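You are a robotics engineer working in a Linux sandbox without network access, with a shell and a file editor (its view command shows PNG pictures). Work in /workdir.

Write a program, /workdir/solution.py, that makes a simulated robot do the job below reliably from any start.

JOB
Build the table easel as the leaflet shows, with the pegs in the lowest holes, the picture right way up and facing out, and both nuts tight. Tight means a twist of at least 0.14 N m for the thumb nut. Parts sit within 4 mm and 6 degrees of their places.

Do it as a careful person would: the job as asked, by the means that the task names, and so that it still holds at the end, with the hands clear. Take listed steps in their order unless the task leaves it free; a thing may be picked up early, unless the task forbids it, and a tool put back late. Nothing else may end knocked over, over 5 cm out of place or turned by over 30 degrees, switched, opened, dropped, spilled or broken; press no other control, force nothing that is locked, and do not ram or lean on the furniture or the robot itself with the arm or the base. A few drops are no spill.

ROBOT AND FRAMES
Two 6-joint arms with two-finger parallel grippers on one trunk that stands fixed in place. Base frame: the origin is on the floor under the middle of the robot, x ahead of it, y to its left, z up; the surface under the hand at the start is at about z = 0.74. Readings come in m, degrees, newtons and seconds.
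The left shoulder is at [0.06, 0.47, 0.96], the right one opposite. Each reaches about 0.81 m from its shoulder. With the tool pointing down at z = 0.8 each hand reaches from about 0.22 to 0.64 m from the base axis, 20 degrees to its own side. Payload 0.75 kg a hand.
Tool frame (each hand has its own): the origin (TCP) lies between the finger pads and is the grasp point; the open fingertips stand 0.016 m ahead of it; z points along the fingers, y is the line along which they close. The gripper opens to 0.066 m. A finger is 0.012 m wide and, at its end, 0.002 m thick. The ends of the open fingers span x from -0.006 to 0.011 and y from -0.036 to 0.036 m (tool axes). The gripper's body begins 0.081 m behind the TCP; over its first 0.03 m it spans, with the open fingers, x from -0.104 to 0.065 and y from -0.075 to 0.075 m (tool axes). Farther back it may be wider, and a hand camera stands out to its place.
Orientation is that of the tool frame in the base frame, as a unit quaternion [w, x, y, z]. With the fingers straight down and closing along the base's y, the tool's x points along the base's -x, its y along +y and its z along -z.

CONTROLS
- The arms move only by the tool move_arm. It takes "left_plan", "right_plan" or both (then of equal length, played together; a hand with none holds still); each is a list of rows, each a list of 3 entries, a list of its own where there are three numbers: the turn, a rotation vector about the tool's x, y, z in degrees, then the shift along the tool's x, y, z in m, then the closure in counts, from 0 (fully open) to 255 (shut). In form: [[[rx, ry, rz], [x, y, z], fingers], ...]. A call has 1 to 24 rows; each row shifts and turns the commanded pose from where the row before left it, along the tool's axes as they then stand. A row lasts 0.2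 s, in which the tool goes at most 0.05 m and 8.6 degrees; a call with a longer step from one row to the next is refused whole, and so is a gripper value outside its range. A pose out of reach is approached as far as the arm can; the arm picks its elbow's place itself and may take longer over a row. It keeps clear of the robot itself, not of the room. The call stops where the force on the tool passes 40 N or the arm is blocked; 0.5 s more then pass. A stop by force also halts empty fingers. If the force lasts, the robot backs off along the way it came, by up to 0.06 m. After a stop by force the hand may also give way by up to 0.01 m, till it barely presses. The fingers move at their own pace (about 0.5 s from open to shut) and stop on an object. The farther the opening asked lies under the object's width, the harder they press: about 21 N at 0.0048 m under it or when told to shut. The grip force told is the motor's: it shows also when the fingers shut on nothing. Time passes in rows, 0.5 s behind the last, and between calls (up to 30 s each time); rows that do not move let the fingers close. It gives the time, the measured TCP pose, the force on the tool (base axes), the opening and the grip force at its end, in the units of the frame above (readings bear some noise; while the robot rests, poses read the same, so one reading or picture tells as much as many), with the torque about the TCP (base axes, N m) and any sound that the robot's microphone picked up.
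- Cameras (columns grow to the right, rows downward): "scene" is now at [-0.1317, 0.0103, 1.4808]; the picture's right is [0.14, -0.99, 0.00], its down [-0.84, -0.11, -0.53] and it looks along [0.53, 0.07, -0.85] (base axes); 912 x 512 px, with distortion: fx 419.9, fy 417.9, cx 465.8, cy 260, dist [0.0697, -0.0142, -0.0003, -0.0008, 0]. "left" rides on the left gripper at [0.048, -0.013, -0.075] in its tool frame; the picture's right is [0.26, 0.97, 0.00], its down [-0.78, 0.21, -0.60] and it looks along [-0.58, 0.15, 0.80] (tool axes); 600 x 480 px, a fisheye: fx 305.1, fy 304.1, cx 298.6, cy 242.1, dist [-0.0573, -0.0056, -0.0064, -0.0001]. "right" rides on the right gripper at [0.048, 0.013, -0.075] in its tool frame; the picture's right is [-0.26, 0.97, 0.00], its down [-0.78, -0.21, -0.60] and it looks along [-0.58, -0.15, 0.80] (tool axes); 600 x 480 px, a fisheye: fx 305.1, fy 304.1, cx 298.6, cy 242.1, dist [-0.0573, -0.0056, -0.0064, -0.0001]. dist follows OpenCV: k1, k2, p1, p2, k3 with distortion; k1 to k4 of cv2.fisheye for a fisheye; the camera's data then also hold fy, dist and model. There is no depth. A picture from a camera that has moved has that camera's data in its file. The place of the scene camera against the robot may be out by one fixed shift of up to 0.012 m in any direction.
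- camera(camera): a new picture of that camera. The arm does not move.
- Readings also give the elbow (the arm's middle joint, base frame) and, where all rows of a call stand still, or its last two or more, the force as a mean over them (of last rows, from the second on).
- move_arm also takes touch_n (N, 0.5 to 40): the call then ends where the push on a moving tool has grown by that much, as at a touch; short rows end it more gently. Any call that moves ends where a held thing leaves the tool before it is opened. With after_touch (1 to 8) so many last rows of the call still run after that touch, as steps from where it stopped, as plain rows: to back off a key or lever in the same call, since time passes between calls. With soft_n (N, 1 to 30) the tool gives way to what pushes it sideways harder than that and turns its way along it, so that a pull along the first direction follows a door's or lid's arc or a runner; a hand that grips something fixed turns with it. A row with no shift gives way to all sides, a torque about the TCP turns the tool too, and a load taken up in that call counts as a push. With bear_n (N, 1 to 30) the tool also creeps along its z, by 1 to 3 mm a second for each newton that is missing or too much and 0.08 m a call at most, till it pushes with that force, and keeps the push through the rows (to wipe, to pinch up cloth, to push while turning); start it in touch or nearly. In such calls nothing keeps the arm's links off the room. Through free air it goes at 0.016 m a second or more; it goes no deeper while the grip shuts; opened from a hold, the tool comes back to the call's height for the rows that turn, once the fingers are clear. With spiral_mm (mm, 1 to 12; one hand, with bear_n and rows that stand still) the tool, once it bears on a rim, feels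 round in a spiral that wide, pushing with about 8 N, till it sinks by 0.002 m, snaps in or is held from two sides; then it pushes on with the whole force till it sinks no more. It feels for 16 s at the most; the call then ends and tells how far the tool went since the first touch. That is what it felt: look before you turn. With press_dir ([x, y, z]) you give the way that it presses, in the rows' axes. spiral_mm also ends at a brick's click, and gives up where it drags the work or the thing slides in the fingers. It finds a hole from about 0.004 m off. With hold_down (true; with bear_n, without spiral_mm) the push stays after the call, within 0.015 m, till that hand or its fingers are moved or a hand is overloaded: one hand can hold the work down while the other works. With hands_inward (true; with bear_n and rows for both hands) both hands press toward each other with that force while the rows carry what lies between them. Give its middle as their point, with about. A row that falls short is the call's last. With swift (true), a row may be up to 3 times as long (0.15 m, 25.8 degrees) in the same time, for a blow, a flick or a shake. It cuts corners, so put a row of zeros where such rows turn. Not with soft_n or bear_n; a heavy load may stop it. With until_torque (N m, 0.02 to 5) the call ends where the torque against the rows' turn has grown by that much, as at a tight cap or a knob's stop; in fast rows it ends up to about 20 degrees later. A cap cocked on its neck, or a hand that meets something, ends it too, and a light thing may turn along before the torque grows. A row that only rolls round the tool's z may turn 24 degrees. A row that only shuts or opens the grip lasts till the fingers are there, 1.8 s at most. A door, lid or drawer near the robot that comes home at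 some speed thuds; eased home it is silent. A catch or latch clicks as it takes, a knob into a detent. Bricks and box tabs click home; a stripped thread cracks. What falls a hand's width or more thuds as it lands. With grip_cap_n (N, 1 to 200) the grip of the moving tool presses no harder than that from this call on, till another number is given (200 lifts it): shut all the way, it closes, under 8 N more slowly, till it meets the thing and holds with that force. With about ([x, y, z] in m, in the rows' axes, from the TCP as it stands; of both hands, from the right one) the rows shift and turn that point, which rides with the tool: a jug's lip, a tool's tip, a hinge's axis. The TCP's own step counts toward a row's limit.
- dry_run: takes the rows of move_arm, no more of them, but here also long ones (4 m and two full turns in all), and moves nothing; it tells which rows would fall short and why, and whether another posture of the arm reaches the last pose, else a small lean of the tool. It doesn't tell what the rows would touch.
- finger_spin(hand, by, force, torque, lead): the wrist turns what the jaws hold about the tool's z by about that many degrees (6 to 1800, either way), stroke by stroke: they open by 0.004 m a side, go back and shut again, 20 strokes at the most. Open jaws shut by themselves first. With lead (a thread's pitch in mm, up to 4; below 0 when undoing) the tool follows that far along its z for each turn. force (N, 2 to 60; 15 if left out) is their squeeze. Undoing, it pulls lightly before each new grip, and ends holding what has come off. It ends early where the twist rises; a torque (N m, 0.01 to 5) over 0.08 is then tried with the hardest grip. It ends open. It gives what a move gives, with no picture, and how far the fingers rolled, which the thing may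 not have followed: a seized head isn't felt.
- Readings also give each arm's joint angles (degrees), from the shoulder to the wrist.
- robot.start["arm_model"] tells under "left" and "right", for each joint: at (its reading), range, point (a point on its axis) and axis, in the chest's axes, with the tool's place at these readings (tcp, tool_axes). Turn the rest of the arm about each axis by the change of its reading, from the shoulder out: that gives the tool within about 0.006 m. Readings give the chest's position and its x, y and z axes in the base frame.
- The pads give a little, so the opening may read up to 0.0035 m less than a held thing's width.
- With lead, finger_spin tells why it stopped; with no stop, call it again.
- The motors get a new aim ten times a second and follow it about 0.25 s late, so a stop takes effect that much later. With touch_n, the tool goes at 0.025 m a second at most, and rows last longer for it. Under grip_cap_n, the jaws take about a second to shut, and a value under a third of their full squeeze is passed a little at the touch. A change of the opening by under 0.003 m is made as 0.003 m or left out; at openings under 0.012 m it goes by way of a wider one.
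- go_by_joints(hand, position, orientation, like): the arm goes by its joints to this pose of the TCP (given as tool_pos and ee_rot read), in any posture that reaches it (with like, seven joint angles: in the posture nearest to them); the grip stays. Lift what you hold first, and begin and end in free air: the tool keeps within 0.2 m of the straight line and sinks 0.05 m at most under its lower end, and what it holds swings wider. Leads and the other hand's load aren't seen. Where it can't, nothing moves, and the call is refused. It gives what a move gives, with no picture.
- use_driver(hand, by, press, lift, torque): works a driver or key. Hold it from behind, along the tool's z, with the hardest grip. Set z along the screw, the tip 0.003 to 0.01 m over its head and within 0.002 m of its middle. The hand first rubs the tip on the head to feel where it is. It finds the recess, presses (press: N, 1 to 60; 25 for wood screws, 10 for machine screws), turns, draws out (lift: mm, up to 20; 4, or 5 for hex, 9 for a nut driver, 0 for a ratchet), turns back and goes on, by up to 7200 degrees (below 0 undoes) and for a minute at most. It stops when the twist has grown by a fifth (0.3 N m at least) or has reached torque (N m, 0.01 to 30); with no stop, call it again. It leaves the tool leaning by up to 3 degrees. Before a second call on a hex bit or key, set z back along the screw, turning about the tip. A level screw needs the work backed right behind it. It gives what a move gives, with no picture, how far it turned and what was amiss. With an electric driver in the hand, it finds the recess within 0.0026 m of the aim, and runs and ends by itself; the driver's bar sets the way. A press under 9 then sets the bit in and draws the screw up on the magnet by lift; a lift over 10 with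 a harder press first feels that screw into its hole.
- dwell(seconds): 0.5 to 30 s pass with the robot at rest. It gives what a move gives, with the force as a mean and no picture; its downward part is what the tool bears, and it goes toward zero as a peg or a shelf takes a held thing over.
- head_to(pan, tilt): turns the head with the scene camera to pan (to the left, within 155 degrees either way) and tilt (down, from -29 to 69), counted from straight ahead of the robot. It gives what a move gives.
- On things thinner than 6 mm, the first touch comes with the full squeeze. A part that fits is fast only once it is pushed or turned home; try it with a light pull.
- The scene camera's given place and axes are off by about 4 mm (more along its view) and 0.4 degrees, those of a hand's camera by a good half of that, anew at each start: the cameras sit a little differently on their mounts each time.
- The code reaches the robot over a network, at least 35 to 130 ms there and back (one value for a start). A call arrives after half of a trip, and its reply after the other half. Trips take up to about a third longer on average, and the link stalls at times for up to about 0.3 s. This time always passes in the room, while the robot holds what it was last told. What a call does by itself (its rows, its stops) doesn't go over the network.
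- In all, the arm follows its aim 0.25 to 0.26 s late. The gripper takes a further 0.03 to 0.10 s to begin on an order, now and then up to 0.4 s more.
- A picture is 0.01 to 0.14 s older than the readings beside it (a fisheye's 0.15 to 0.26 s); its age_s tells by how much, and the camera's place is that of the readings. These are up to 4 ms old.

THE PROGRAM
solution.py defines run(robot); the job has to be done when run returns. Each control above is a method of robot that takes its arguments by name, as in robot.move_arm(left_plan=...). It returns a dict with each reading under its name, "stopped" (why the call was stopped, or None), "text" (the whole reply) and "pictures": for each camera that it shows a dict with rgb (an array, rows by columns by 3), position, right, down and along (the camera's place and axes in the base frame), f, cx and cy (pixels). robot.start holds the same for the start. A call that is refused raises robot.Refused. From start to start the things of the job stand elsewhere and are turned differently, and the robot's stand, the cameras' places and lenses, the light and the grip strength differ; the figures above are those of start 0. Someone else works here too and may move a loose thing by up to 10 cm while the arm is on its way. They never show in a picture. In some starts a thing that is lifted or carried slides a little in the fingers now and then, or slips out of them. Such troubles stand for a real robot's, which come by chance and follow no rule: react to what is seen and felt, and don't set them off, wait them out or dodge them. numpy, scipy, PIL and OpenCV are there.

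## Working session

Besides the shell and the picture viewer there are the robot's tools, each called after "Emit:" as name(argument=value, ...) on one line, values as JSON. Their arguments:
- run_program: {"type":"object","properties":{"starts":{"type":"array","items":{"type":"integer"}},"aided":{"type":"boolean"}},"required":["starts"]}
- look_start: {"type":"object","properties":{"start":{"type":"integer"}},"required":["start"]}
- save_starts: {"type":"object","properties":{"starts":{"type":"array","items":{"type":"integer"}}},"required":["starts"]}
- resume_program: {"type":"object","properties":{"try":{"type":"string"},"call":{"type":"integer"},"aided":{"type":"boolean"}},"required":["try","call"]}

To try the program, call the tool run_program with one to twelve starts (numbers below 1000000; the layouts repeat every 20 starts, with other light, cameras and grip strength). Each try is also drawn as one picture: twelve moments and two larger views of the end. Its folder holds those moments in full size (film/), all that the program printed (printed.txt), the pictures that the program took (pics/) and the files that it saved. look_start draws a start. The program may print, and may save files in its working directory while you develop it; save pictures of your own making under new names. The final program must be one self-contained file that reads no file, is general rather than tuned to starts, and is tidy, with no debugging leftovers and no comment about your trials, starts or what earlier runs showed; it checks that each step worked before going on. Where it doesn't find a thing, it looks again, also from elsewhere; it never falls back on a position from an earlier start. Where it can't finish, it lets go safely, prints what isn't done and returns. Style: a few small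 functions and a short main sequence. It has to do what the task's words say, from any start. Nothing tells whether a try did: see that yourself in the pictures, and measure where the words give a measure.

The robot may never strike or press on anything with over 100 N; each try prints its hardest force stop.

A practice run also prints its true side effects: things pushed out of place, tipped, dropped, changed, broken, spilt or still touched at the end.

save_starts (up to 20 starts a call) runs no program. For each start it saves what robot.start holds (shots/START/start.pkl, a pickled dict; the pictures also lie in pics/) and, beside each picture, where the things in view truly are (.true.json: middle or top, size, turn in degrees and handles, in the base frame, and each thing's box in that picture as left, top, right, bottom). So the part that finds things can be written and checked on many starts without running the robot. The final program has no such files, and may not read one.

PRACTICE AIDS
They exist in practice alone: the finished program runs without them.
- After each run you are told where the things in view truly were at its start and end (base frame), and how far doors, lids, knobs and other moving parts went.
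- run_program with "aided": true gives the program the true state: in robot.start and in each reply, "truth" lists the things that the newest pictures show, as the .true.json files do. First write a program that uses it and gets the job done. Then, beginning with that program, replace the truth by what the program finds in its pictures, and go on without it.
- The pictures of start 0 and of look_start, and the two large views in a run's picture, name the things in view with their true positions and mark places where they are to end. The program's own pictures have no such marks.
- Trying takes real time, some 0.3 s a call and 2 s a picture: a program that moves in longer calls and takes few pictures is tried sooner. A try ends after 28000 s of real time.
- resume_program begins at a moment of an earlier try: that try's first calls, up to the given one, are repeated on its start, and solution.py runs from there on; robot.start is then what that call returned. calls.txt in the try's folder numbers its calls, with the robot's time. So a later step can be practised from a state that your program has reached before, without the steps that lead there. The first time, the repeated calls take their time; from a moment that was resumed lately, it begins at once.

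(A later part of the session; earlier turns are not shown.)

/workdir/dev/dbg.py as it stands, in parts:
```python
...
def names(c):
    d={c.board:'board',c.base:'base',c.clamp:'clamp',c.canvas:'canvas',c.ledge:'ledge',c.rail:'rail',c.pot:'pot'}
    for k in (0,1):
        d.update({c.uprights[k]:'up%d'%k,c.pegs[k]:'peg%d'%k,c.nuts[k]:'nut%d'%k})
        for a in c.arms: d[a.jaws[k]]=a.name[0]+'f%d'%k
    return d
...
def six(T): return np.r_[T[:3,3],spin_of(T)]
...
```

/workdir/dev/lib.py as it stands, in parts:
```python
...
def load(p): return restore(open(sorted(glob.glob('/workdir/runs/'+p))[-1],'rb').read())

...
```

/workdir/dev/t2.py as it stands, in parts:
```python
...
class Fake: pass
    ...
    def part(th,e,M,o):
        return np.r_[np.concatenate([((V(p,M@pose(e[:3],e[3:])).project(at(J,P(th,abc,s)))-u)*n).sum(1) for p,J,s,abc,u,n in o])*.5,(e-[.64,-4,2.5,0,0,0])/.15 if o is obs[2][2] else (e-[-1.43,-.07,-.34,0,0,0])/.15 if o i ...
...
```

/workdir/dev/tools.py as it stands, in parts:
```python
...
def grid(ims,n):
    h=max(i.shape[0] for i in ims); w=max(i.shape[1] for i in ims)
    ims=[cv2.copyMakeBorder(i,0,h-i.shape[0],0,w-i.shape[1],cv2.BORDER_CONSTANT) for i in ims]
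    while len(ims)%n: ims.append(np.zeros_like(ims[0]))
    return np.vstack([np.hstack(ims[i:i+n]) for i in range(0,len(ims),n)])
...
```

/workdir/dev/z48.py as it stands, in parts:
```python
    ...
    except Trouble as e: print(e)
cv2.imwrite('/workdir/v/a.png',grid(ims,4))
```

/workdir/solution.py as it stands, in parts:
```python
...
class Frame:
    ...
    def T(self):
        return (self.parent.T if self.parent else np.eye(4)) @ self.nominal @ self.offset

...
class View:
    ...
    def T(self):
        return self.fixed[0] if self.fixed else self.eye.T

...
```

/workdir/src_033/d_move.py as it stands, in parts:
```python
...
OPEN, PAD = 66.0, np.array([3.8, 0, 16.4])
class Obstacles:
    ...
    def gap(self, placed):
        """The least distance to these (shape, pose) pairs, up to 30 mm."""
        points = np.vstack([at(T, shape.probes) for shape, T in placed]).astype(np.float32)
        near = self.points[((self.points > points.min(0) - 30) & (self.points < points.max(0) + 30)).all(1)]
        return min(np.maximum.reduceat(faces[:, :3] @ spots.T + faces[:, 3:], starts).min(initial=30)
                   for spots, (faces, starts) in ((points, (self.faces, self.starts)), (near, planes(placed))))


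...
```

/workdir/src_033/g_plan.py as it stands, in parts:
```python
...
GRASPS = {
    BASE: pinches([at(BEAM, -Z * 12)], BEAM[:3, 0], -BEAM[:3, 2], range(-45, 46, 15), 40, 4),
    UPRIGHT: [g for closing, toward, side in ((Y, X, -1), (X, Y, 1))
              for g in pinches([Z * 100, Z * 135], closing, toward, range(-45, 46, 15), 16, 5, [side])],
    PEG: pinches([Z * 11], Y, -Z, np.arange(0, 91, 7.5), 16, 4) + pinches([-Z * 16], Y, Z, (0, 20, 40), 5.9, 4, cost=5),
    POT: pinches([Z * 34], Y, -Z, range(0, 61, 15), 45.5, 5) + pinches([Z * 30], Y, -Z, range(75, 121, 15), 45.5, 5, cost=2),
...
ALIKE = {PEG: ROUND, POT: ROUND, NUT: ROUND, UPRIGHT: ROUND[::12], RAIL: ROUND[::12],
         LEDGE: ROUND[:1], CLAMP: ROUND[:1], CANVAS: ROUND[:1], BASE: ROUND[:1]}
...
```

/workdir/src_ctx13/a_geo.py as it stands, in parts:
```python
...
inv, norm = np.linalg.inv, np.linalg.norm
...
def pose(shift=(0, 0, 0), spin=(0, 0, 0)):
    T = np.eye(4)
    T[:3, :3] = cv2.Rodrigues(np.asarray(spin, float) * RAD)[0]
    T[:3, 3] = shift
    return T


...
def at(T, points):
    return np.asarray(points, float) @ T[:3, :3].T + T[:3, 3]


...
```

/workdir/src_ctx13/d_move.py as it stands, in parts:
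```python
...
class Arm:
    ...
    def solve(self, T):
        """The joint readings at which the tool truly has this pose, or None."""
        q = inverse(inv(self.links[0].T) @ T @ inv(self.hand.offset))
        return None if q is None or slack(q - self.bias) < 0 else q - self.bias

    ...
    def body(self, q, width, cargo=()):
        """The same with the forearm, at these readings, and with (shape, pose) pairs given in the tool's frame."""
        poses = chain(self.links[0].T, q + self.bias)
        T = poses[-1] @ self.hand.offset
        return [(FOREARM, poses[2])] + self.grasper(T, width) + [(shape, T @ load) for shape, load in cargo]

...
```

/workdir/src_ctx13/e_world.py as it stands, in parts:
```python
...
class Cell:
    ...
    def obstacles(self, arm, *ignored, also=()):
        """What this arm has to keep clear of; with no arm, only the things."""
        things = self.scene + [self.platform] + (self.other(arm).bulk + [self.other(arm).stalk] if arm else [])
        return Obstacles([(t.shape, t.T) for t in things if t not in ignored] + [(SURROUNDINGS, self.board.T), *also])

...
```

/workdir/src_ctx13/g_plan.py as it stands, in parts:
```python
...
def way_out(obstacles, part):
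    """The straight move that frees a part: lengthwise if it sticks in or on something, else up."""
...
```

```bash
cd /workdir; for s in 41 42 43 50 52; do echo "=== $s"; grep -n "drop\|truth\|TROUBLE\|plan" runs/040_start$s/log.txt | cut -c1-260 | tail -22 | head -14; ls runs/040_start$s | grep -v look_ | tr '\n' ' '; ls runs/040_start$s | grep look_ | tail -2; done; cat dev/lib.py
```

```text
=== 41
178:[505 913s] plan peg1 12.5 [('left', array([ 4., -0., 10.]), array([ 1. , -0. , -0.3]), 0)]
202:[563 1008s] plan ledge 26.7 [('right', array([-10., -73.,   7.]), array([ 0. ,  0.7, -0.7]), 0)]
206:[583 1056s] ===== drop ledge [ -50.8  -225.52   81.53    3.43   -7.75   11.74] 7 of 43
207:[587 1060s] truth upright [ 66. -64. 148.] 9 | peg [48. 55. 81.] 84 | upright [ 65.  56. 148.] 9 | peg [ 49. -64.  81.] 84 | ledge [ -74. -230.   12.] 0 | canvas [ 124. -267.   63.] 0 | bar [ -13. -268.   13.] 0 | rail [  59. -267.   15.] 0 | pot [-46.  -6
208:[587 1060s] TROUBLE it slipped
212:[603 1088s] plan ledge 29.8 [('right', array([-10.,  60.,   6.]), array([ 0.,  0., -1.]), 0), ('left', array([-10.,  87.,   8.]), array([ 0. , -1. , -0.3]), 0)]
248:[702 1243s] plan canvas 15.8 [('right', array([  0., -77., 110.]), array([ 0. ,  0.9, -0.5]), 0)]
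268:[767 1340s] plan clamp 13.0 [('right', array([ -8., -28.,   5.]), array([ 0. ,  0.7, -0.7]), 0)]
272:[786 1380s] ===== drop clamp [ 123.43 -243.7   166.52   10.04   -1.64  -22.83] 8 of 45
274:[790 1383s] truth upright [ 64. -64. 149.] 8 | peg [48. 55. 81.] 85 | upright [ 64.  56. 148.] 8 | peg [ 49. -65.  81.] 85 | ledge [ 46.  -4. 101.] 5 | canvas [ 49.  -5. 169.] 10 | bar [ 175. -216.    3.] 20 | rail [  59. -267.   15.] 0 | pot [-46.  -6.  3
275:[790 1383s] TROUBLE it slipped
279:[805 1412s] TROUBLE no grasp serves
281:[822 1467s] TROUBLE no grasp serves
283:[843 1517s] TROUBLE no grasp serves
calls.txt film film.png log.txt moves.pkl pics pre_0012.pkl pre_0016.pkl pre_0020.pkl pre_0024.pkl pre_0030.pkl pre_0034.pkl pre_0041.pkl pre_0046.pkl pre_0051.pkl pre_0056.pkl pre_0060.pkl pre_0066.pkl pre_0074.pkl pre_0078.pkl pre_0086.pkl pre_0101.pkl pre_0105.pkl pre_0111.pkl pre_0117.pkl pre_0124.pkl pre_0135.pkl pre_0141.pkl pre_0149.pkl pre_0153.pkl pre_0158.pkl pre_0167.pkl pre_0170.pkl pre_0179.pkl pre_0195.pkl pre_0199.pkl pre_0206.pkl pre_0210.pkl pre_0218.pkl pre_0228.pkl pre_0234.pkl pre_0239.pkl pre_0243.pkl pre_0247.pkl pre_0251.pkl pre_0256.pkl pre_0266.pkl pre_0269.pkl pre_0275.pkl pre_0292.pkl pre_0296.pkl pre_0301.pkl pre_0304.pkl pre_0313.pkl pre_0324.pkl pre_0330.pkl pre_0339.pkl pre_0343.pkl pre_0347.pkl pre_0351.pkl pre_0355.pkl pre_0359.pkl pre_0364.pkl pre_0375.pkl pre_0378.pkl pre_0384.pkl pre_0395.pkl pre_0399.pkl pre_0408.pkl pre_0414.pkl pre_0418.pkl pre_0422.pkl pre_0426.pkl pre_0430.pkl pre_0434.pkl pre_0438.pkl pre_0442.pkl pre_0447.pkl pre_0456.pkl pre_0459.pkl pre_0468.pkl pre_0488.pkl pre_0499.pkl pre_0504.pkl pre_0511.pkl pre_0514.pkl pre_0521.pkl pre_0532.pkl pre_0537.pkl pre_0544.pkl pre_0548.pkl pre_0552.pkl pre_0556.pkl pre_0561.pkl pre_0571.pkl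 pre_0575.pkl pre_0581.pkl pre_0597.pkl pre_0602.pkl pre_0607.pkl pre_0610.pkl pre_0618.pkl pre_0627.pkl pre_0632.pkl pre_0643.pkl pre_0656.pkl pre_0663.pkl pre_0671.pkl pre_0675.pkl pre_0679.pkl pre_0683.pkl pre_0687.pkl pre_0691.pkl pre_0695.pkl pre_0700.pkl pre_0710.pkl pre_0713.pkl pre_0721.pkl pre_0731.pkl pre_0736.pkl pre_0742.pkl pre_0750.pkl pre_0760.pkl pre_0765.pkl pre_0775.pkl pre_0778.pkl pre_0784.pkl pre_0799.pkl pre_0804.pkl pre_0820.pkl pre_0841.pkl pre_0862.pkl pre_0882.pkl pre_0902.pkl pre_0924.pkl pre_0946.pkl pre_0968.pkl pre_0991.pkl pre_1013.pkl printed.txt snap_1015_trouble.pkl snap_1024_end.pkl snap_125_held.pkl snap_155_in.pkl snap_160_pot.pkl snap_185_trouble.pkl snap_219_held.pkl snap_253_in.pkl snap_258_up0.pkl snap_276_held.pkl snap_281_trouble.pkl snap_314_held.pkl snap_361_in.pkl snap_366_up1.pkl snap_385_held.pkl snap_444_in.pkl snap_449_peg0.pkl snap_469_held.pkl snap_474_trouble.pkl snap_522_held.pkl snap_558_in.pkl snap_563_peg1.pkl snap_582_held.pkl snap_587_trouble.pkl snap_648_held.pkl snap_697_in.pkl snap_702_ledge.pkl snap_70_survey.pkl snap_722_held.pkl snap_762_in.pkl snap_767_canvas.pkl snap_785_held.pkl snap_790_trouble.pkl snap_805_trouble.pkl snap_822_trouble.pkl snap_843_trouble.pkl snap_864_trouble.pkl snap_87_held.pkl snap_884_trouble.pkl snap_904_trouble.pkl snap_926_trouble.pkl snap_92_trouble.pkl snap_948_trouble.pkl snap_970_trouble.pkl snap_993_trouble.pkl solution.py truth.pkl look_0993.jpg
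look_1015.jpg
=== 42
83:[281 530s] truth upright [ 61. -62. 148.] 9 | peg [ 37. 343.  27.] 95 | upright [ 51. 173.  20.] 90 | peg [ 37. 287.  27.] 95 | ledge [ -95. -265.   12.] 0 | canvas [ 126. -264.   63.] 0 | bar [ -11. -265.   13.] 0 | rail [  61. -264.   15.] 0 | pot [-51.  
84:[281 530s] TROUBLE it slipped
88:[300 571s] plan up1 11.5 [('left', array([-0., -5., 99.]), array([-0. , -1. , -0.3]), 0)]
112:[360 670s] plan peg0 18.9 [('left', array([-3.,  0.,  8.]), array([-0.7,  0. , -0.7]), 0)]
145:[430 766s] plan peg1 12.4 [('left', array([-4.,  1., 10.]), array([-0.9,  0.2, -0.3]), 0)]
147:[438 786s] TROUBLE a thing beside it has been moved
154:[478 866s] plan peg1 12.2 [('left', array([-3.,  2.,  9.]), array([-0.8,  0.5, -0.4]), 0)]
184:[549 961s] plan ledge 32.9 [('right', array([-11.,   0.,   7.]), array([-0.1,  0. , -1. ]), 0), ('left', array([-10.,  72.,   7.]), array([ 0. , -0.9, -0.5]), 0)]
188:[569 1005s] ===== drop ledge [ -40.37 -256.45   93.63    9.36  -10.23    0.16] 7 of 85
189:[573 1009s] truth upright [ 71. -63. 148.] 9 | peg [55. 57. 81.] 84 | upright [ 71.  57. 148.] 9 | peg [ 54. -63.  81.] 84 | ledge [ -57. -264.   24.] 29 | canvas [ 126. -264.   63.] 0 | bar [  -9. -269.   13.] 0 | rail [  61. -264.   15.] 0 | pot [-42.  -
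190:[573 1009s] TROUBLE it slipped
194:[587 1029s] TROUBLE no grasp serves
196:[603 1080s] TROUBLE no grasp serves
198:[622 1121s] TROUBLE no grasp serves
calls.txt film film.png log.txt moves.pkl pics pre_0012.pkl pre_0018.pkl pre_0023.pkl pre_0028.pkl pre_0032.pkl pre_0038.pkl pre_0045.pkl pre_0050.pkl pre_0055.pkl pre_0060.pkl pre_0065.pkl pre_0069.pkl pre_0076.pkl pre_0080.pkl pre_0091.pkl pre_0100.pkl pre_0105.pkl pre_0113.pkl pre_0117.pkl pre_0122.pkl pre_0131.pkl pre_0134.pkl pre_0142.pkl pre_0159.pkl pre_0164.pkl pre_0170.pkl pre_0174.pkl pre_0185.pkl pre_0195.pkl pre_0200.pkl pre_0213.pkl pre_0227.pkl pre_0232.pkl pre_0237.pkl pre_0241.pkl pre_0245.pkl pre_0249.pkl pre_0254.pkl pre_0264.pkl pre_0268.pkl pre_0275.pkl pre_0292.pkl pre_0299.pkl pre_0305.pkl pre_0309.pkl pre_0317.pkl pre_0327.pkl pre_0333.pkl pre_0341.pkl pre_0345.pkl pre_0349.pkl pre_0353.pkl pre_0358.pkl pre_0369.pkl pre_0372.pkl pre_0378.pkl pre_0387.pkl pre_0392.pkl pre_0399.pkl pre_0403.pkl pre_0407.pkl pre_0411.pkl pre_0415.pkl pre_0419.pkl pre_0423.pkl pre_0428.pkl pre_0437.pkl pre_0453.pkl pre_0463.pkl pre_0472.pkl pre_0477.pkl pre_0483.pkl pre_0486.pkl pre_0495.pkl pre_0506.pkl pre_0511.pkl pre_0522.pkl pre_0526.pkl pre_0530.pkl pre_0534.pkl pre_0538.pkl pre_0542.pkl pre_0547.pkl pre_0558.pkl pre_0561.pkl pre_0567.pkl pre_0582.pkl pre_0586.pkl pre_0601.pkl pre_0620.pkl pre_0641.pkl pre_0661.pkl pre_0682.pkl pre_0703.pkl pre_0722.pkl pre_0742.pkl pre_0763.pkl pre_0785.pkl printed.txt snap_119_in.pkl snap_124_pot.pkl snap_148_trouble.pkl snap_218_held.pkl snap_251_in.pkl snap_256_up0.pkl snap_276_held.pkl snap_281_trouble.pkl snap_318_held.pkl snap_355_in.pkl snap_360_up1.pkl snap_379_held.pkl snap_425_in.pkl snap_430_peg0.pkl snap_438_trouble.pkl snap_496_held.pkl snap_544_in.pkl snap_549_peg1.pkl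 snap_573_trouble.pkl snap_587_trouble.pkl snap_603_trouble.pkl snap_622_trouble.pkl snap_643_trouble.pkl snap_663_trouble.pkl snap_684_trouble.pkl snap_705_trouble.pkl snap_724_trouble.pkl snap_72_survey.pkl snap_744_trouble.pkl snap_765_trouble.pkl snap_787_trouble.pkl snap_796_end.pkl snap_92_held.pkl solution.py truth.pkl look_0765.jpg
look_0787.jpg
=== 43
59:[198 417s] TROUBLE it slipped
63:[217 456s] plan up0 32.7 [('right', array([  4.,   0., 104.]), array([0.7, 0. , 0.7]), 0), ('left', array([  0.,   5., 134.]), array([ 0. ,  1. , -0.3]), 0)]
90:[309 601s] plan up1 9.3 [('left', array([ -5.,   0., 134.]), array([-1. ,  0. , -0.3]), 0)]
94:[332 635s] ===== drop up1 [ 126.32  131.04  122.7  -106.42   11.89   87.28] 7 of 27
96:[336 638s] truth upright [ 40. -33. 150.] 9 | peg [ 39. 341.  29.] 94 | upright [ 38. 224.  19.] 95 | peg [ 39. 285.  29.] 94 | ledge [-126. -266.   13.] 0 | canvas [ 126. -267.   64.] 0 | bar [ -11. -268.   14.] 0 | rail [  61. -267.   16.] 0 | pot [-72.  
97:[336 638s] TROUBLE it slipped
101:[353 669s] plan up1 11.8 [('left', array([ -0.,  -5., 134.]), array([-0. , -1. , -0.3]), 0)]
137:[428 778s] plan peg0 13.8 [('left', array([-3.,  1.,  9.]), array([-0.8,  0.2, -0.6]), 0)]
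141:[449 825s] ===== drop peg0 [-21.96 162.8   99.33  17.   -73.97   6.95] 10 of 35
143:[453 828s] truth upright [ 40. -35. 149.] 9 | peg [ 39. 340.  29.] 94 | upright [ 40.  84. 149.] 9 | peg [-74. 144.  16.] 113 | ledge [-126. -266.   13.] 0 | canvas [ 126. -267.   64.] 0 | bar [ -11. -268.   14.] 0 | rail [  61. -267.   16.] 0 | pot [-72. 
144:[453 828s] TROUBLE it slipped
156:[488 916s] TROUBLE it is not to be found
168:[522 1003s] TROUBLE it is not to be found
180:[553 1077s] TROUBLE it is not to be found
calls.txt film film.png log.txt moves.pkl pics pre_0011.pkl pre_0016.pkl pre_0021.pkl pre_0026.pkl pre_0033.pkl pre_0040.pkl pre_0047.pkl pre_0051.pkl pre_0056.pkl pre_0061.pkl pre_0065.pkl pre_0070.pkl pre_0077.pkl pre_0082.pkl pre_0086.pkl pre_0090.pkl pre_0095.pkl pre_0100.pkl pre_0108.pkl pre_0112.pkl pre_0121.pkl pre_0129.pkl pre_0133.pkl pre_0140.pkl pre_0150.pkl pre_0156.pkl pre_0161.pkl pre_0165.pkl pre_0170.pkl pre_0180.pkl pre_0184.pkl pre_0192.pkl pre_0210.pkl pre_0216.pkl pre_0224.pkl pre_0232.pkl pre_0240.pkl pre_0250.pkl pre_0256.pkl pre_0265.pkl pre_0279.pkl pre_0284.pkl pre_0290.pkl pre_0294.pkl pre_0298.pkl pre_0302.pkl pre_0307.pkl pre_0316.pkl pre_0320.pkl pre_0330.pkl pre_0346.pkl pre_0352.pkl pre_0358.pkl pre_0361.pkl pre_0369.pkl pre_0379.pkl pre_0385.pkl pre_0392.pkl pre_0401.pkl pre_0405.pkl pre_0409.pkl pre_0413.pkl pre_0417.pkl pre_0421.pkl pre_0426.pkl pre_0437.pkl pre_0440.pkl pre_0447.pkl pre_0464.pkl pre_0470.pkl pre_0474.pkl pre_0478.pkl pre_0483.pkl pre_0487.pkl pre_0498.pkl pre_0503.pkl pre_0508.pkl pre_0512.pkl pre_0517.pkl pre_0521.pkl pre_0532.pkl pre_0536.pkl pre_0540.pkl pre_0544.pkl pre_0548.pkl pre_0552.pkl pre_0564.pkl pre_0569.pkl pre_0573.pkl pre_0579.pkl pre_0584.pkl pre_0590.pkl pre_0601.pkl pre_0606.pkl pre_0610.pkl pre_0614.pkl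 pre_0618.pkl pre_0623.pkl pre_0634.pkl pre_0638.pkl pre_0643.pkl pre_0647.pkl pre_0654.pkl pre_0658.pkl pre_0669.pkl pre_0674.pkl pre_0679.pkl pre_0684.pkl pre_0689.pkl pre_0696.pkl pre_0707.pkl pre_0712.pkl pre_0716.pkl pre_0720.pkl pre_0726.pkl pre_0731.pkl pre_0743.pkl pre_0748.pkl pre_0754.pkl pre_0759.pkl pre_0764.pkl pre_0768.pkl pre_0778.pkl pre_0782.pkl pre_0786.pkl pre_0790.pkl pre_0794.pkl pre_0799.pkl pre_0809.pkl pre_0814.pkl pre_0819.pkl pre_0823.pkl pre_0828.pkl pre_0832.pkl printed.txt snap_103_survey.pkl snap_141_held.pkl snap_167_in.pkl snap_172_pot.pkl snap_198_trouble.pkl snap_269_held.pkl snap_304_in.pkl snap_309_up0.pkl snap_331_held.pkl snap_336_trouble.pkl snap_370_held.pkl snap_423_in.pkl snap_428_up1.pkl snap_448_held.pkl snap_453_trouble.pkl snap_488_trouble.pkl snap_522_trouble.pkl snap_553_trouble.pkl snap_591_trouble.pkl snap_624_trouble.pkl snap_659_trouble.pkl snap_697_trouble.pkl snap_732_trouble.pkl snap_769_trouble.pkl snap_800_trouble.pkl snap_833_trouble.pkl snap_839_end.pkl solution.py truth.pkl look_0829.jpg
look_0833.jpg
=== 50
176:[490 837s] TROUBLE it slipped
180:[507 869s] plan ledge 24.9 [('right', array([-10.,   0.,   6.]), array([ 0.,  0., -1.]), 0), ('left', array([-10.,  57.,   7.]), array([ 0. , -0.9, -0.5]), 0)]
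216:[610 1065s] plan canvas 15.5 [('right', array([  0., -76., 111.]), array([ 0. ,  1. , -0.3]), 0)]
220:[630 1106s] ===== drop canvas [ 173.98 -268.79  201.64  -11.81  -20.3     1.31] 12 of 46
222:[634 1109s] truth upright [ 72. -58. 147.] 9 | upright [ 68.  62. 148.] 8 | peg [ 56. -59.  80.] 84 | ledge [ 53.   1. 100.] 6 | canvas [ 186. -309.   53.] 0 | bar [  -6. -262.   12.] 0 | rail [  68. -214.   13.] 6 | pot [-41.  -0.  29.] 0 | nut [-134.  32
223:[634 1109s] TROUBLE it slipped
228:[649 1136s] plan canvas 16.4 [('right', array([  0., -76., 111.]), array([ 0. ,  1. , -0.3]), 0)]
248:[709 1245s] plan clamp 16.6 [('right', array([ -8., -58.,   5.]), array([ 0. ,  0.7, -0.7]), 0)]
252:[730 1284s] ===== drop clamp [ 118.91 -229.03  222.6    12.24  -16.41    1.58] 10 of 42
254:[734 1288s] truth upright [ 71. -58. 148.] 8 | peg [52. 61. 80.] 85 | upright [ 68.  62. 148.] 8 | peg [ 56. -58.  80.] 85 | ledge [ 53.   1. 100.] 5 | canvas [ 54.   1. 168.] 11 | bar [ 104. -229.   15.] 15 | rail [  64. -213.   13.] 6 | pot [-41.  -0.  2
255:[734 1288s] TROUBLE it slipped
267:[768 1429s] TROUBLE it is not to be found
279:[801 1583s] TROUBLE it is not to be found
291:[840 1765s] TROUBLE it is not to be found
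calls.txt film film.png log.txt moves.pkl pics pre_0012.pkl pre_0016.pkl pre_0021.pkl pre_0025.pkl pre_0029.pkl pre_0033.pkl pre_0040.pkl pre_0045.pkl pre_0049.pkl pre_0053.pkl pre_0058.pkl pre_0064.pkl pre_0071.pkl pre_0075.pkl pre_0083.pkl pre_0093.pkl pre_0099.pkl pre_0105.pkl pre_0109.pkl pre_0114.pkl pre_0123.pkl pre_0127.pkl pre_0136.pkl pre_0152.pkl pre_0156.pkl pre_0161.pkl pre_0164.pkl pre_0171.pkl pre_0181.pkl pre_0187.pkl pre_0196.pkl pre_0200.pkl pre_0204.pkl pre_0208.pkl pre_0213.pkl pre_0223.pkl pre_0226.pkl pre_0232.pkl pre_0242.pkl pre_0247.pkl pre_0253.pkl pre_0259.pkl pre_0263.pkl pre_0267.pkl pre_0271.pkl pre_0276.pkl pre_0285.pkl pre_0289.pkl pre_0297.pkl pre_0307.pkl pre_0315.pkl pre_0322.pkl pre_0326.pkl pre_0330.pkl pre_0334.pkl pre_0338.pkl pre_0342.pkl pre_0347.pkl pre_0356.pkl pre_0359.pkl pre_0367.pkl pre_0388.pkl pre_0397.pkl pre_0401.pkl pre_0406.pkl pre_0410.pkl pre_0416.pkl pre_0426.pkl pre_0431.pkl pre_0440.pkl pre_0444.pkl pre_0448.pkl pre_0452.pkl pre_0456.pkl pre_0461.pkl pre_0472.pkl pre_0477.pkl pre_0484.pkl pre_0501.pkl pre_0506.pkl pre_0512.pkl pre_0516.pkl pre_0523.pkl pre_0535.pkl pre_0539.pkl pre_0547.pkl pre_0564.pkl pre_0569.pkl pre_0579.pkl pre_0583.pkl pre_0587.pkl pre_0591.pkl pre_0595.pkl pre_0599.pkl pre_0603.pkl pre_0608.pkl pre_0618.pkl pre_0621.pkl pre_0628.pkl pre_0644.pkl pre_0648.pkl pre_0654.pkl pre_0657.pkl pre_0665.pkl pre_0676.pkl pre_0683.pkl pre_0691.pkl pre_0696.pkl pre_0702.pkl pre_0707.pkl pre_0717.pkl pre_0720.pkl pre_0728.pkl pre_0744.pkl pre_0749.pkl pre_0753.pkl pre_0757.pkl pre_0762.pkl pre_0767.pkl pre_0778.pkl pre_0782.pkl pre_0786.pkl pre_0790.pkl pre_0795.pkl pre_0800.pkl pre_0812.pkl pre_0819.pkl pre_0826.pkl pre_0831.pkl pre_0835.pkl pre_0839.pkl pre_0851.pkl pre_0856.pkl pre_0860.pkl pre_0864.pkl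 pre_0868.pkl pre_0873.pkl pre_0884.pkl pre_0888.pkl pre_0894.pkl pre_0899.pkl pre_0904.pkl pre_0909.pkl pre_0920.pkl pre_0925.pkl pre_0931.pkl pre_0937.pkl pre_0942.pkl pre_0946.pkl pre_0956.pkl pre_0960.pkl pre_0965.pkl pre_0969.pkl pre_0974.pkl pre_0980.pkl pre_0990.pkl pre_0994.pkl pre_0999.pkl pre_1003.pkl pre_1007.pkl pre_1011.pkl pre_1021.pkl pre_1026.pkl pre_1030.pkl pre_1035.pkl pre_1040.pkl pre_1044.pkl pre_1055.pkl pre_1059.pkl pre_1063.pkl pre_1067.pkl pre_1071.pkl pre_1076.pkl pre_1088.pkl pre_1093.pkl pre_1097.pkl pre_1101.pkl pre_1106.pkl pre_1111.pkl printed.txt snap_1012_trouble.pkl snap_1045_trouble.pkl snap_1077_trouble.pkl snap_1112_trouble.pkl snap_1118_end.pkl snap_111_in.pkl snap_116_pot.pkl snap_137_held.pkl snap_142_trouble.pkl snap_172_held.pkl snap_210_in.pkl snap_215_up0.pkl snap_233_held.pkl snap_273_in.pkl snap_278_up1.pkl snap_298_held.pkl snap_344_in.pkl snap_349_peg0.pkl snap_368_held.pkl snap_373_trouble.pkl snap_417_held.pkl snap_458_in.pkl snap_463_peg1.pkl snap_485_held.pkl snap_490_trouble.pkl snap_553_held.pkl snap_605_in.pkl snap_610_ledge.pkl snap_629_held.pkl snap_634_trouble.pkl snap_666_held.pkl snap_67_survey.pkl snap_704_in.pkl snap_709_canvas.pkl snap_729_held.pkl snap_734_trouble.pkl snap_768_trouble.pkl snap_801_trouble.pkl snap_840_trouble.pkl snap_84_held.pkl snap_874_trouble.pkl snap_910_trouble.pkl snap_947_trouble.pkl snap_981_trouble.pkl solution.py truth.pkl look_1107.jpg
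look_1112.jpg
=== 52
21:[71 198s] plan pot 9.9 [('left', array([ 2.,  1., 30.]), array([ 0.4,  0.2, -0.9]), 0)]
25:[88 224s] ===== drop pot [116.96 249.22 103.37 -14.48  -4.25  67.3 ] 7 of 35
26:[92 227s] truth upright [-11. 168.  19.] 90 | peg [ 40. 346.  27.] 94 | upright [-11. 218.  19.] 90 | peg [ 40. 290.  27.] 94 | ledge [-130. -213.   11.] 0 | canvas [ 122. -262.   62.] 0 | bar [ -15. -262.   12.] 0 | rail [  47. -219.   14.] 6 | pot [122. 2
27:[92 227s] TROUBLE it slipped
31:[108 253s] plan pot 11.0 [('left', array([ 1., -2., 30.]), array([ 0.2, -0.4, -0.9]), 0)]
49:[156 323s] plan up0 23.6 [('left', array([-5.,  0., 99.]), array([-1. ,  0. , -0.3]), 0), ('right', array([  5.,   0., 134.]), array([ 1. ,  0. , -0.3]), 0)]
53:[177 361s] ===== drop up0 [122.56 141.56 105.77  -2.19 -89.46  20.18] 4 of 37
54:[181 364s] truth upright [-12. 130.   7.] 90 | peg [ 40. 346.  27.] 94 | upright [-11. 219.  19.] 90 | peg [ 40. 290.  27.] 94 | ledge [-130. -213.   11.] 0 | canvas [ 122. -262.   62.] 0 | bar [ -15. -261.   12.] 0 | rail [  47. -219.   14.] 6 | pot [-50. 
55:[181 364s] TROUBLE it slipped
59:[197 392s] TROUBLE no grasp serves
61:[215 444s] TROUBLE no grasp serves
63:[236 485s] TROUBLE no grasp serves
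65:[257 528s] TROUBLE no grasp serves
67:[278 571s] TROUBLE no grasp serves
calls.txt film film.png log.txt moves.pkl pics pre_0011.pkl pre_0016.pkl pre_0020.pkl pre_0024.pkl pre_0030.pkl pre_0034.pkl pre_0042.pkl pre_0046.pkl pre_0050.pkl pre_0055.pkl pre_0061.pkl pre_0067.pkl pre_0075.pkl pre_0079.pkl pre_0086.pkl pre_0103.pkl pre_0107.pkl pre_0112.pkl pre_0116.pkl pre_0123.pkl pre_0134.pkl pre_0139.pkl pre_0145.pkl pre_0149.pkl pre_0154.pkl pre_0164.pkl pre_0168.pkl pre_0175.pkl pre_0192.pkl pre_0196.pkl pre_0213.pkl pre_0234.pkl pre_0255.pkl pre_0276.pkl pre_0297.pkl pre_0318.pkl pre_0339.pkl pre_0360.pkl pre_0381.pkl pre_0402.pkl printed.txt snap_124_held.pkl snap_151_in.pkl snap_156_pot.pkl snap_181_trouble.pkl snap_197_trouble.pkl snap_215_trouble.pkl snap_236_trouble.pkl snap_257_trouble.pkl snap_278_trouble.pkl snap_299_trouble.pkl snap_320_trouble.pkl snap_341_trouble.pkl snap_362_trouble.pkl snap_383_trouble.pkl snap_404_trouble.pkl snap_413_end.pkl snap_71_survey.pkl snap_87_held.pkl snap_92_trouble.pkl solution.py truth.pkl look_0383.jpg
look_0404.jpg
import glob,pickle,sys,json,time,os
for f in sorted(glob.glob('/workdir/src/[a-y]_*.py'))+['/workdir/dev/dbg.py','/workdir/dev/hooks.py']: exec(compile(open(f).read(),f,'exec'))
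from tools import grid
def load(p): return restore(open(sorted(glob.glob('/workdir/runs/'+p))[-1],'rb').read())

from tools import loadpic
def pics(run):
    "call number -> picture file"
    d='/workdir/runs/'+run; cams=[int(l.split()[0]) for l in open(d+'/calls.txt') if 'camera' in l]
    fs=sorted(glob.glob(d+'/pics/*.png'),key=lambda f:int(f.split('/')[-1].split('_')[0])); fs=[f for f in fs if not f.split('/')[-1].startswith('000_')]
    return dict(zip(cams[-len(fs):],fs[-len(cams):]))
def viewof(c,f):
    n=f.split('_')[-1][:-4]; arm={'left':c.left,'right':c.right}.get(n)
    return View(loadpic(f),arm.eye if arm else c.head,c.left.bulk+c.right.bulk+[a.stalk for a in c.arms if a is not arm]+[c.platform])
def lastviews(run,c):
    P=pics(run); k=CALLS[0]; out=[]
    while k in P: out.insert(0,viewof(c,P[k])); k-=1
    return out
```

```bash
cd /workdir/dev; python - <<'E'
import cv2,numpy as np
from tools import grid
ims=[]
for run,k in (('040_start41',805),('040_start42',603),('040_start52',215)):
    import glob
    f=sorted(glob.glob('/workdir/runs/%s/look_*.jpg'%run),key=lambda f:abs(int(f[-8:-4])-k))[0]
    im=cv2.imread(f)
    for j in range(im.shape[1]//900):
        i=cv2.resize(im[:,j*900:j*900+900],None,fx=.68,fy=.68,interpolation=cv2.INTER_AREA); cv2.putText(i,run+f[-9:-4],(4,20),0,.7,(0,255,0),2); ims.append(i)
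cv2.imwrite('/workdir/v/a.png',grid(ims,3))
E
```

```text
(no output)
```

View /workdir/v/a.png

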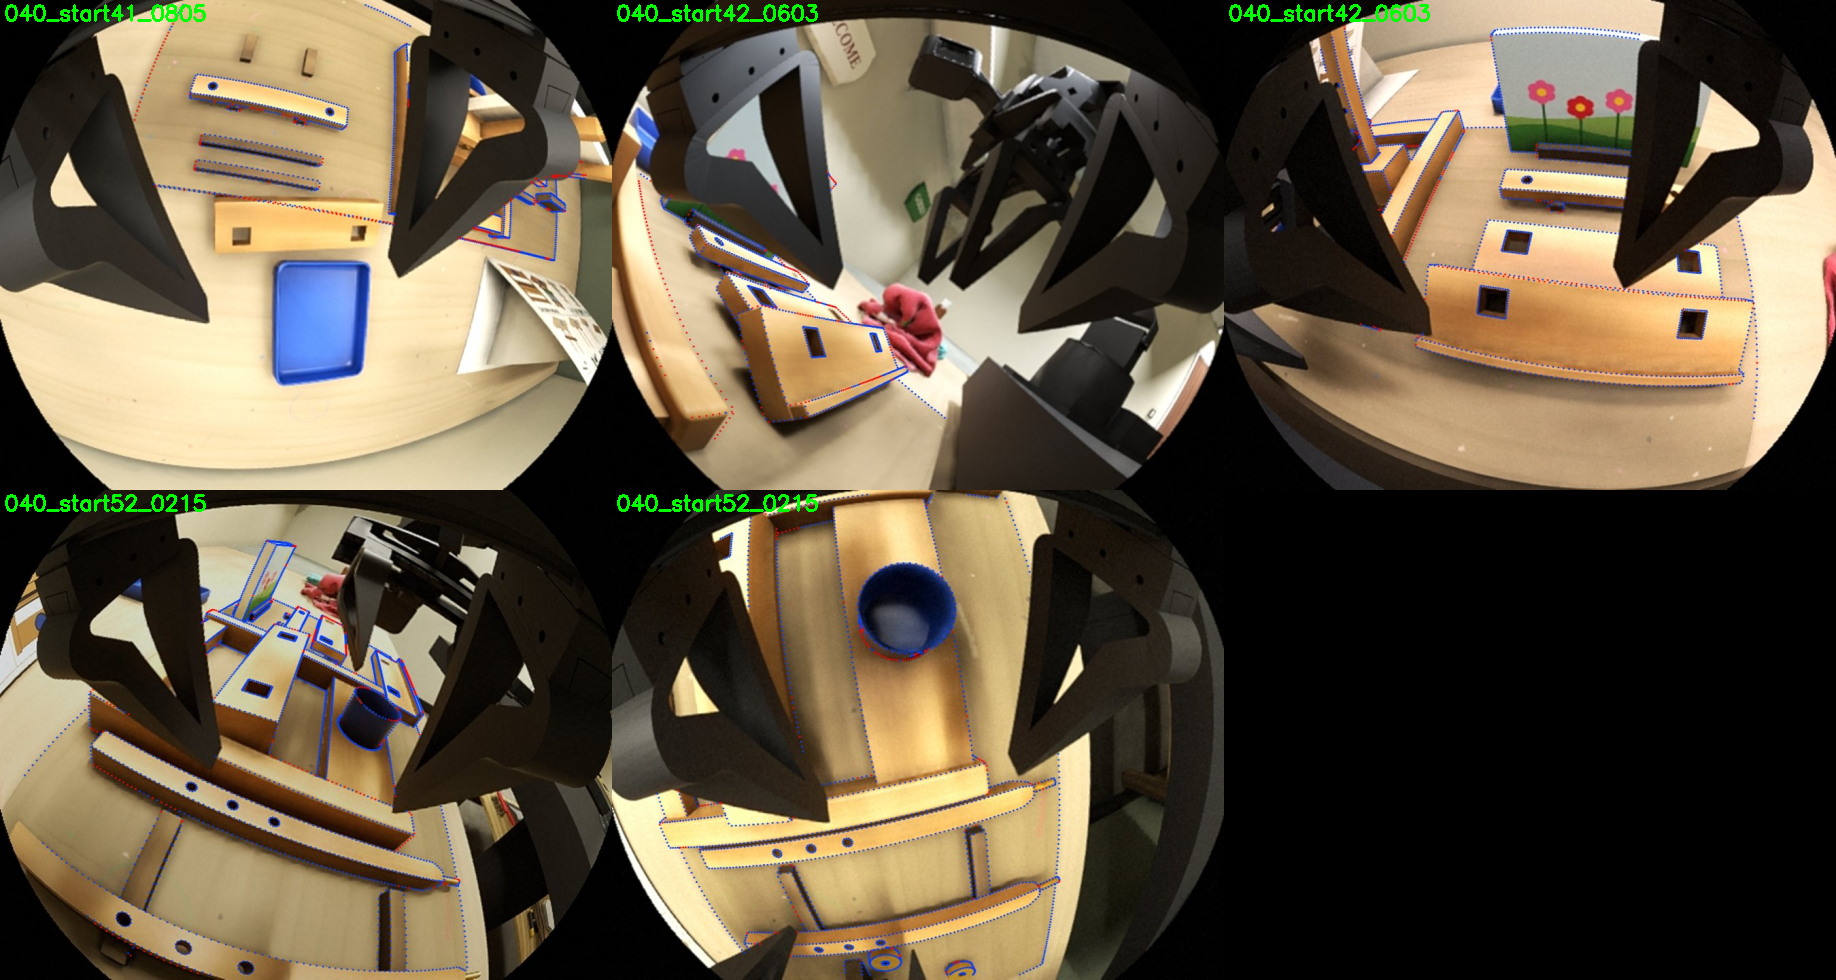

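```bash
cd /workdir/dev; export OMP_NUM_THREADS=1; cat > z50.py <<'E'
from lib import *
import lib
for p,name in (('040_start41/snap_843*','clamp'),('040_start42/snap_622*','ledge'),('040_start52/snap_236*','up0')):
    c=load(p); part={v:b for b,v in names(c).items()}[name]
    print(p,name,six(inv(c.board.T)@part.T),'world',at(part.T,part.shape.middle).round(),'board',six(c.board.T),'base',six(inv(c.board.T)@c.base.T))
    ob=c.obstacles(None,part); out=way_out(ob,part); rows=[]
    for arm,g in product(c.arms,GRASPS[part.shape]):
        for S in ALIKE[part.shape]:
            tool=part.T@S@g.T; qs=[arm.solve(P) for P in (tool,tool@pose(-Z*35),pose(out)@tool)]
            if all(q is not None for q in qs):
                b=arm.body(qs[0],g.width+9)
                rows.append((round(min(ob.gap(b[:3])-3,ob.gap(b[3:])+3.5),1),arm.name,at(g.T,PAD).round(),tool[:3,2].round(1),round(ob.gap(b[:3]),1),round(ob.gap(b[3:]),1)))
    print(len(rows),'reachable')
    for r in sorted(rows,key=lambda r:-r[0])[:5]: print('  ',r)
E
python z50.py; cat /workdir/src/i_fit.py
```

```text
040_start41/snap_843* clamp [ 182.86 -213.34   -2.97   -1.51   20.71    9.  ] world [ 566. -262.  753.] board [389.11 -48.26 749.4   -0.    -0.     0.23] base [33.5  -2.91  0.11 -0.01 -0.05  0.51]
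0 reachable
040_start42/snap_622* ledge [ -42.38 -265.27   17.3     0.01  -29.17   -1.17] world [ 281. -315.  772.] board [339.54 -50.45 748.97   0.    -0.    -0.29] base [39.55 -4.63 -0.03 -0.03 -0.04 -0.76]
209 reachable
   (np.float32(-5.2), 'right', array([-10.,  27.,   7.]), array([ 0.2, -0.9, -0.4]), np.float32(-2.2), np.float32(-0.4))
   (np.float32(-5.6), 'right', array([-10.,  12.,   7.]), array([ 0.2, -0.9, -0.4]), np.float32(-2.6), np.float32(-0.5))
   (np.float32(-5.9), 'right', array([-10.,  -3.,   7.]), array([ 0.2, -0.9, -0.4]), np.float32(-2.9), np.float32(-0.6))
   (np.float32(-6.3), 'right', array([-10., -18.,   7.]), array([ 0.2, -0.9, -0.4]), np.float32(-3.3), np.float32(-0.7))
   (np.float32(-6.7), 'right', array([-10., -33.,   7.]), array([ 0.2, -0.9, -0.4]), np.float32(-3.7), np.float32(-0.7))
040_start52/snap_236* up0 [ 118.11  128.65    7.43 -126.33   -1.46  126.91] world [471. 125. 758.] board [489.89  -3.44 749.64  -0.     0.     0.34] base [30.11 -0.78 -0.   -0.01  0.08 -0.01]
16 reachable
   (np.float32(-0.8), 'left', array([  5.,   0., 100.]), array([-0.,  0., -1.]), np.float32(30.0), np.float32(-4.3))
   (np.float32(-0.8), 'left', array([  5.,   0., 136.]), array([-0.3,  0. , -1. ]), np.float32(25.2), np.float32(-4.3))
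   (np.float32(-0.8), 'left', array([  5.,   0., 135.]), array([-0.,  0., -1.]), np.float32(30.0), np.float32(-4.3))
   (np.float32(-1.2), 'left', array([ 5.,  0., 99.]), array([ 0.3,  0. , -1. ]), np.float32(29.4), np.float32(-4.7))
   (np.float32(-1.2), 'left', array([  5.,   0., 134.]), array([ 0.3,  0. , -1. ]), np.float32(29.3), np.float32(-4.7))


# ---------------------------------------------------------------- putting parts in their places

Seat = namedtuple("Seat", "bearer pose entry partners radius")
PLAY = {UPRIGHT: (0.05, 0.05, 0.1, 0.15, 0.12, 0.3), PEG: (0.1, 0.1, 0.4, 0.6, 0.6, 0), NUT: (0.15, 0.15, 0.2, 0.2, 0.2, 0),
        POT: (0.2, 0.2, 0.1, 0.2, 0.2, 0), LEDGE: (0.3, 0.3, 0.15, 0.1, 0.4, 0.15), CANVAS: (0.5, 0.4, 0.15, 0.1, 0.3, 0.2),
        CLAMP: (0.4, 0.5, 0.15, 0.1, 0.4, 0.2), RAIL: (0.4, 0.6, 0.1, 0.1, 0.3, 0.3)}
CREEPS = {PEG: 2, NUT: 2, CANVAS: 1}


def between(cell, height, ahead=0):
    """The pose midway between the uprights at this height over their feet."""
    right, left = (at(upright.T, Z * height) for upright in cell.uprights)
    return aimed((left + right) / 2, sum(upright.T[:3, 2] for upright in cell.uprights), left - right) @ pose(-X * ahead)


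def stir(cell, arms, part, sigma):
    """Looks at a part and at the easel, which it may have pushed about. The fitted parts move within their play,
    and some creep along one axis. Gives the part's matched share."""
    cell.stand.forget(0.85)
    for other in cell.easel:
        other.forget([1 if axis == CREEPS.get(other.shape) else 0.9 for axis in range(6)])
    doubts = [(other, PLAY[other.shape]) for other in cell.easel if other is not part]
    posts = [([other], [(other, play)]) for other, play in doubts if other.shape is UPRIGHT]
    rest = [(other, play) for other, play in doubts if other.shape is not UPRIGHT]
    groups = [([cell.base], [(cell.base, NUDGED)])] + [([other for other, _ in rest], rest + [(cell.stand, ROCKED)])] * bool(rest)
    shares = sight(cell, arms, part, sigma, *groups, *posts)
    if shares[0] < 0.68 and refit(cell.views, [cell.base] + cell.easel, cell.scene, [(cell.base, np.multiply(NUDGED, 2))]) < 0.5:
        raise Trouble("the base is not where it was")
    return shares[-1]


class Fitting:
    """A held part on the way to its seat. The part may pivot in the fingers; the hand keeps its attitude."""

    def __init__(self, cell, arm, part, seat):
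        self.cell, self.arm, self.part, self.seat = cell, arm, part, seat
        self.tip, self.aside, self.origin = Z * part.shape.corners[:, 2].min(), FLAT, cell.base.T[:3, 3]
        goal, obstacles = seat.pose(0), cell.obstacles(None, part)
        for angle in (0, 3, -3):
            grasp = Grasp(inv(arm.pivoted(angle)), arm.width, 0)
            _, S = best_turn(arm, obstacles, part.shape, grasp, goal, goal[:3, 2] * (seat.entry + 15))
            if S is not None:
                part.nominal, self.attitude = part.nominal @ inv(S), S @ grasp.T
                return
        raise Trouble("it cannot be put in as it is held")

    @property
    def height(self):
        return (inv(self.seat.pose(0)) @ self.part.T)[2, 3]

    def miss(self, point):
        """How far this point of the part lies beside its way."""
        return (at(inv(self.seat.pose(self.height)) @ self.part.T, point) - point - self.aside) * (1, 1, 0)

    def tool(self, height, point, bias=FLAT):
        """The tool's pose at which this point of the part is on its way, at that height."""
        T = self.seat.pose(height) @ self.attitude
        return pose(at(self.seat.pose(height), point + self.aside + bias) - at(T @ self.arm.load, point)) @ T

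    def move(self, height, point, bias=FLAT):
        self.arm.nudge(self.tool(height, point, bias), at(self.arm.load, point))

    def look(self):
        stir(self.cell, self.cell.arms, self.part, SLIPPED)
        log('   seen %.1f'%self.height,self.miss(self.tip)[:2],spin_of(inv(self.seat.pose(0))@self.part.T),'base',six(inv(self.cell.board.T)@self.cell.base.T)[[0,1,5]])
        if self.height < self.seat.entry and norm(self.cell.base.T[:3, 3] - self.origin) > 15:
            raise Trouble("it pushes the easel along")

    def hover(self):
        """Carries the part to before its seat, as near as is safe, and brings the other camera."""
        arm, seat, obstacles = self.arm, self.seat, self.cell.obstacles(self.arm, self.part)
        tools = [self.tool(seat.entry + height, self.tip, -X * ahead) for height in (15, 25, 35, 50) for ahead in (0, 15)]
        postures = [q for q in map(arm.solve, tools) if q is not None and slack(q) > 1] or [arm.posture(tools[0])]
        arm.travel(max(postures, key=lambda q: min(obstacles.gap(arm.body(q, arm.width, arm.cargo)), 6)))
        watch(self.cell, arm, ([self.part], seat.partners), seat.pose(seat.entry)[:3, 3], seat.radius,
              [self.tool(h, self.tip) @ pose(-Z * back) for h in (seat.entry, seat.entry / 2, 0) for back in (0, 35)])
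        self.look()
        self.origin = self.cell.base.T[:3, 3]

    def line_up(self, height, within):
        """Brings the part before the opening, turned as straight as there is room for."""
        arm, straight, obstacles = self.arm, inv(self.arm.load), self.cell.obstacles(self.arm, self.part)
        for self.attitude in [straight] + line(straight, self.attitude, 3):
            postures = [arm.solve(self.tool(h, self.tip)) for h in (height, 0)]
            if all(q is not None and obstacles.gap(arm.body(q, arm.width)[:3]) > 5 for q in postures):
                break
        if norm(spin_of(self.attitude @ arm.load)) > 5:
            raise Trouble("it has turned in the fingers")
        arm.settle(self.tool(height, self.tip), at(arm.load, self.tip), within)

    def enter(self):
        """Sets the part against the opening till it goes in, later also a little aside of where that seems to be."""
        entry = self.seat.entry
        self.line_up(entry + 5, 2)
        self.look()
        if self.part.shape is PEG:
            self.arm.grip(0, 5)
        for attempt in range(14):
            self.aside, bias = at(turn(Z * 137.5 * attempt), X * (0.7 + 0.07 * attempt) * (attempt > 1)), FLAT
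            self.line_up(entry + 2.5, 1)
            for _ in range(3):
                log('   at %.1f'%self.height,self.miss(self.tip)[:2])
                if norm(self.miss(self.tip)) < 3:
                    self.move(min(self.height, entry) - 5, self.tip, bias)
                    log('   fk %.1f'%self.height,self.miss(self.tip)[:2])
                    bias = np.clip(bias - 0.5 * self.miss(self.tip), -2, 2)
                self.look()
                miss = norm(self.miss(self.tip))
                if self.height < entry - min(3.5, entry / 4) and miss < 4:
                    return
                if miss > 1.8:
                    break
            self.move(entry + 3, self.tip)
        raise Trouble("it does not go in")

    def lean(self):
        """Sets the canvas's foot forward, where its weight keeps the ledge from rattling the pegs loose."""
        upright, self.aside = self.seat.pose, FLAT
        self.seat = self.seat._replace(pose=lambda height: upright(height) @ pose(-X * 4, Y * 2.6))
        self.arm.settle(self.tool(4, self.tip), at(self.arm.load, self.tip), 0.7)
        self.look()
        self.arm.settle(self.tool(3, self.tip), at(self.arm.load, self.tip), 0.7)

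    def follow_hole(self):
        """Lets a peg pivot in the fingers so that its tip stays in the hole."""
        clasp = self.arm.clasp
        lever = np.cross(clasp.T[:3, 1], at(self.part.T, self.tip) - clasp.T[:3, 3]) * RAD
        Frame.error[clasp.slot][4] -= self.seat.pose(0)[:3, :3] @ self.miss(self.tip) @ lever / (lever @ lever)

    def push_home(self):
        """Slides the part on, in long steps while it runs and short ones while it binds."""
        step, stalls, bias = 6, 0, FLAT
        while self.height > 1 + stalls / 2:
            before, clasp = self.height, at(inv(self.part.T) @ self.arm.clasp.T, FLAT)
            self.move(max(before - step, -3), clasp, bias)
            log('   fk %.1f'%self.height,self.miss(clasp)[:2])
            bias = np.clip(0.7 * bias - 0.5 * self.miss(clasp), -2, 2)
            if self.part.shape is PEG:
                self.follow_hole()
            self.look()
            runs = before - self.height > 0.5 * min(step, before)
            step, stalls = (min(2 * step, 45), 0) if runs else (6, stalls + 1)
            if stalls > 5 or norm(self.miss(self.tip)) > 6:
                raise Trouble("it binds")

    def back_out(self):
        if self.arm.width > EMPTY and self.height < self.seat.entry + 15:
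            way = self.seat.pose(0)[:3, 2] * (self.seat.entry + 15 - self.height)
            self.arm.slide(pose(way) @ self.arm.hand.T, 5)

    def release(self):
        snap(self.cell,'in')
        T, self.arm.held = self.part.T, None
        self.part.put(self.seat.bearer, inv(self.seat.bearer.T) @ T, 0.3)
        self.arm.rest()
        withdraw(self.arm, 9)
        stir(self.cell, self.cell.arms, self.part, 1)
        self.part.rebase()
        log('final %.1f'%self.height,self.miss(self.tip),spin_of(inv(self.seat.pose(0))@self.part.T),'base',six(inv(self.cell.board.T)@self.cell.base.T))


def seats(cell):
    """Where each part belongs, in the leaflet's order. A seat's pose is a function of the height over it."""
    def on(parent, T):
        return lambda height: parent.T @ T @ pose(Z * height)

    def across(level, entry, partners, ahead=0):
        return Seat(cell.stand, lambda height: between(cell, level + height, ahead), entry or STUD_TIP - level, partners, 95)

    base, uprights, ledge = cell.base, cell.uprights, PEG_HOLE + 7.6
    return {
        cell.pot: Seat(base, on(base, pose((-80, 0, 7.2))), 13.5, [base], 45),
        **{upright: Seat(cell.stand, on(base, BEAM @ pose((0, y, -MORTISE_DEPTH))), MORTISE_DEPTH, [base], 40)
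           for upright, y in zip(uprights, (-60, 60))},
        **{peg: Seat(upright, on(upright, pose((-8, 0, PEG_HOLE), -Y * 90)), 25, [upright], 45)
           for peg, upright in zip(cell.pegs, uprights)},
        cell.ledge: across(ledge, None, uprights),
        cell.canvas: across(ledge + 16, 9, [cell.ledge], 18),
        cell.clamp: across(ledge + 16 + 127, None, uprights),
        cell.rail: across(SHOULDER, None, uprights),
        **{nut: Seat(upright, on(upright, pose(Z * (SHOULDER + 12))), STUD_TIP - SHOULDER - 12, [upright], 30)
           for nut, upright in zip(cell.nuts, uprights)},
    }


def offset(cell, part):
    """A part's pose in the frame of its seat. The canvas leans, so it is measured at its middle."""
    middle = pose(part.shape.middle * (part is cell.canvas))
    return inv(seats(cell)[part].pose(0) @ middle) @ part.T @ middle


def seated(cell, part):
    """Whether a part is in its seat. A nut may still be high on its stud, and what can be pushed home a little off."""
    T, room = offset(cell, part), {NUT: (3, 3, 8.5), PEG: (3, 3, 12), CANVAS: (6, 12, 4)}.get(part.shape, 4)
    return part in cell.easel and (abs(T[:3, 3]) < room).all() and T[2, 2] > np.cos(12 * RAD)


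def mount(cell, part):
    seat = seats(cell)[part]
    goal = seat.pose(0)
    arm = fetch(cell, part, goal, goal[:3, 2] * (seat.entry + 15), 10 if part.shape is POT else 200)
    snap(cell,'held')
    fitting = Fitting(cell, arm, part, seat)
    fitting.hover()
    try:
        fitting.enter()
        if part is cell.canvas:
            fitting.lean()
        if part.shape is not NUT:
            fitting.push_home()
    except Trouble as trouble:
        log('in mount:',trouble,'h %.1f'%fitting.height)
        if fitting.height > 3 or norm(fitting.miss(FLAT)) > 3 or arm.width < EMPTY:
            fitting.back_out()
            raise
    fitting.release()
    if not seated(cell, part):
        raise Trouble("it does not sit right")
```

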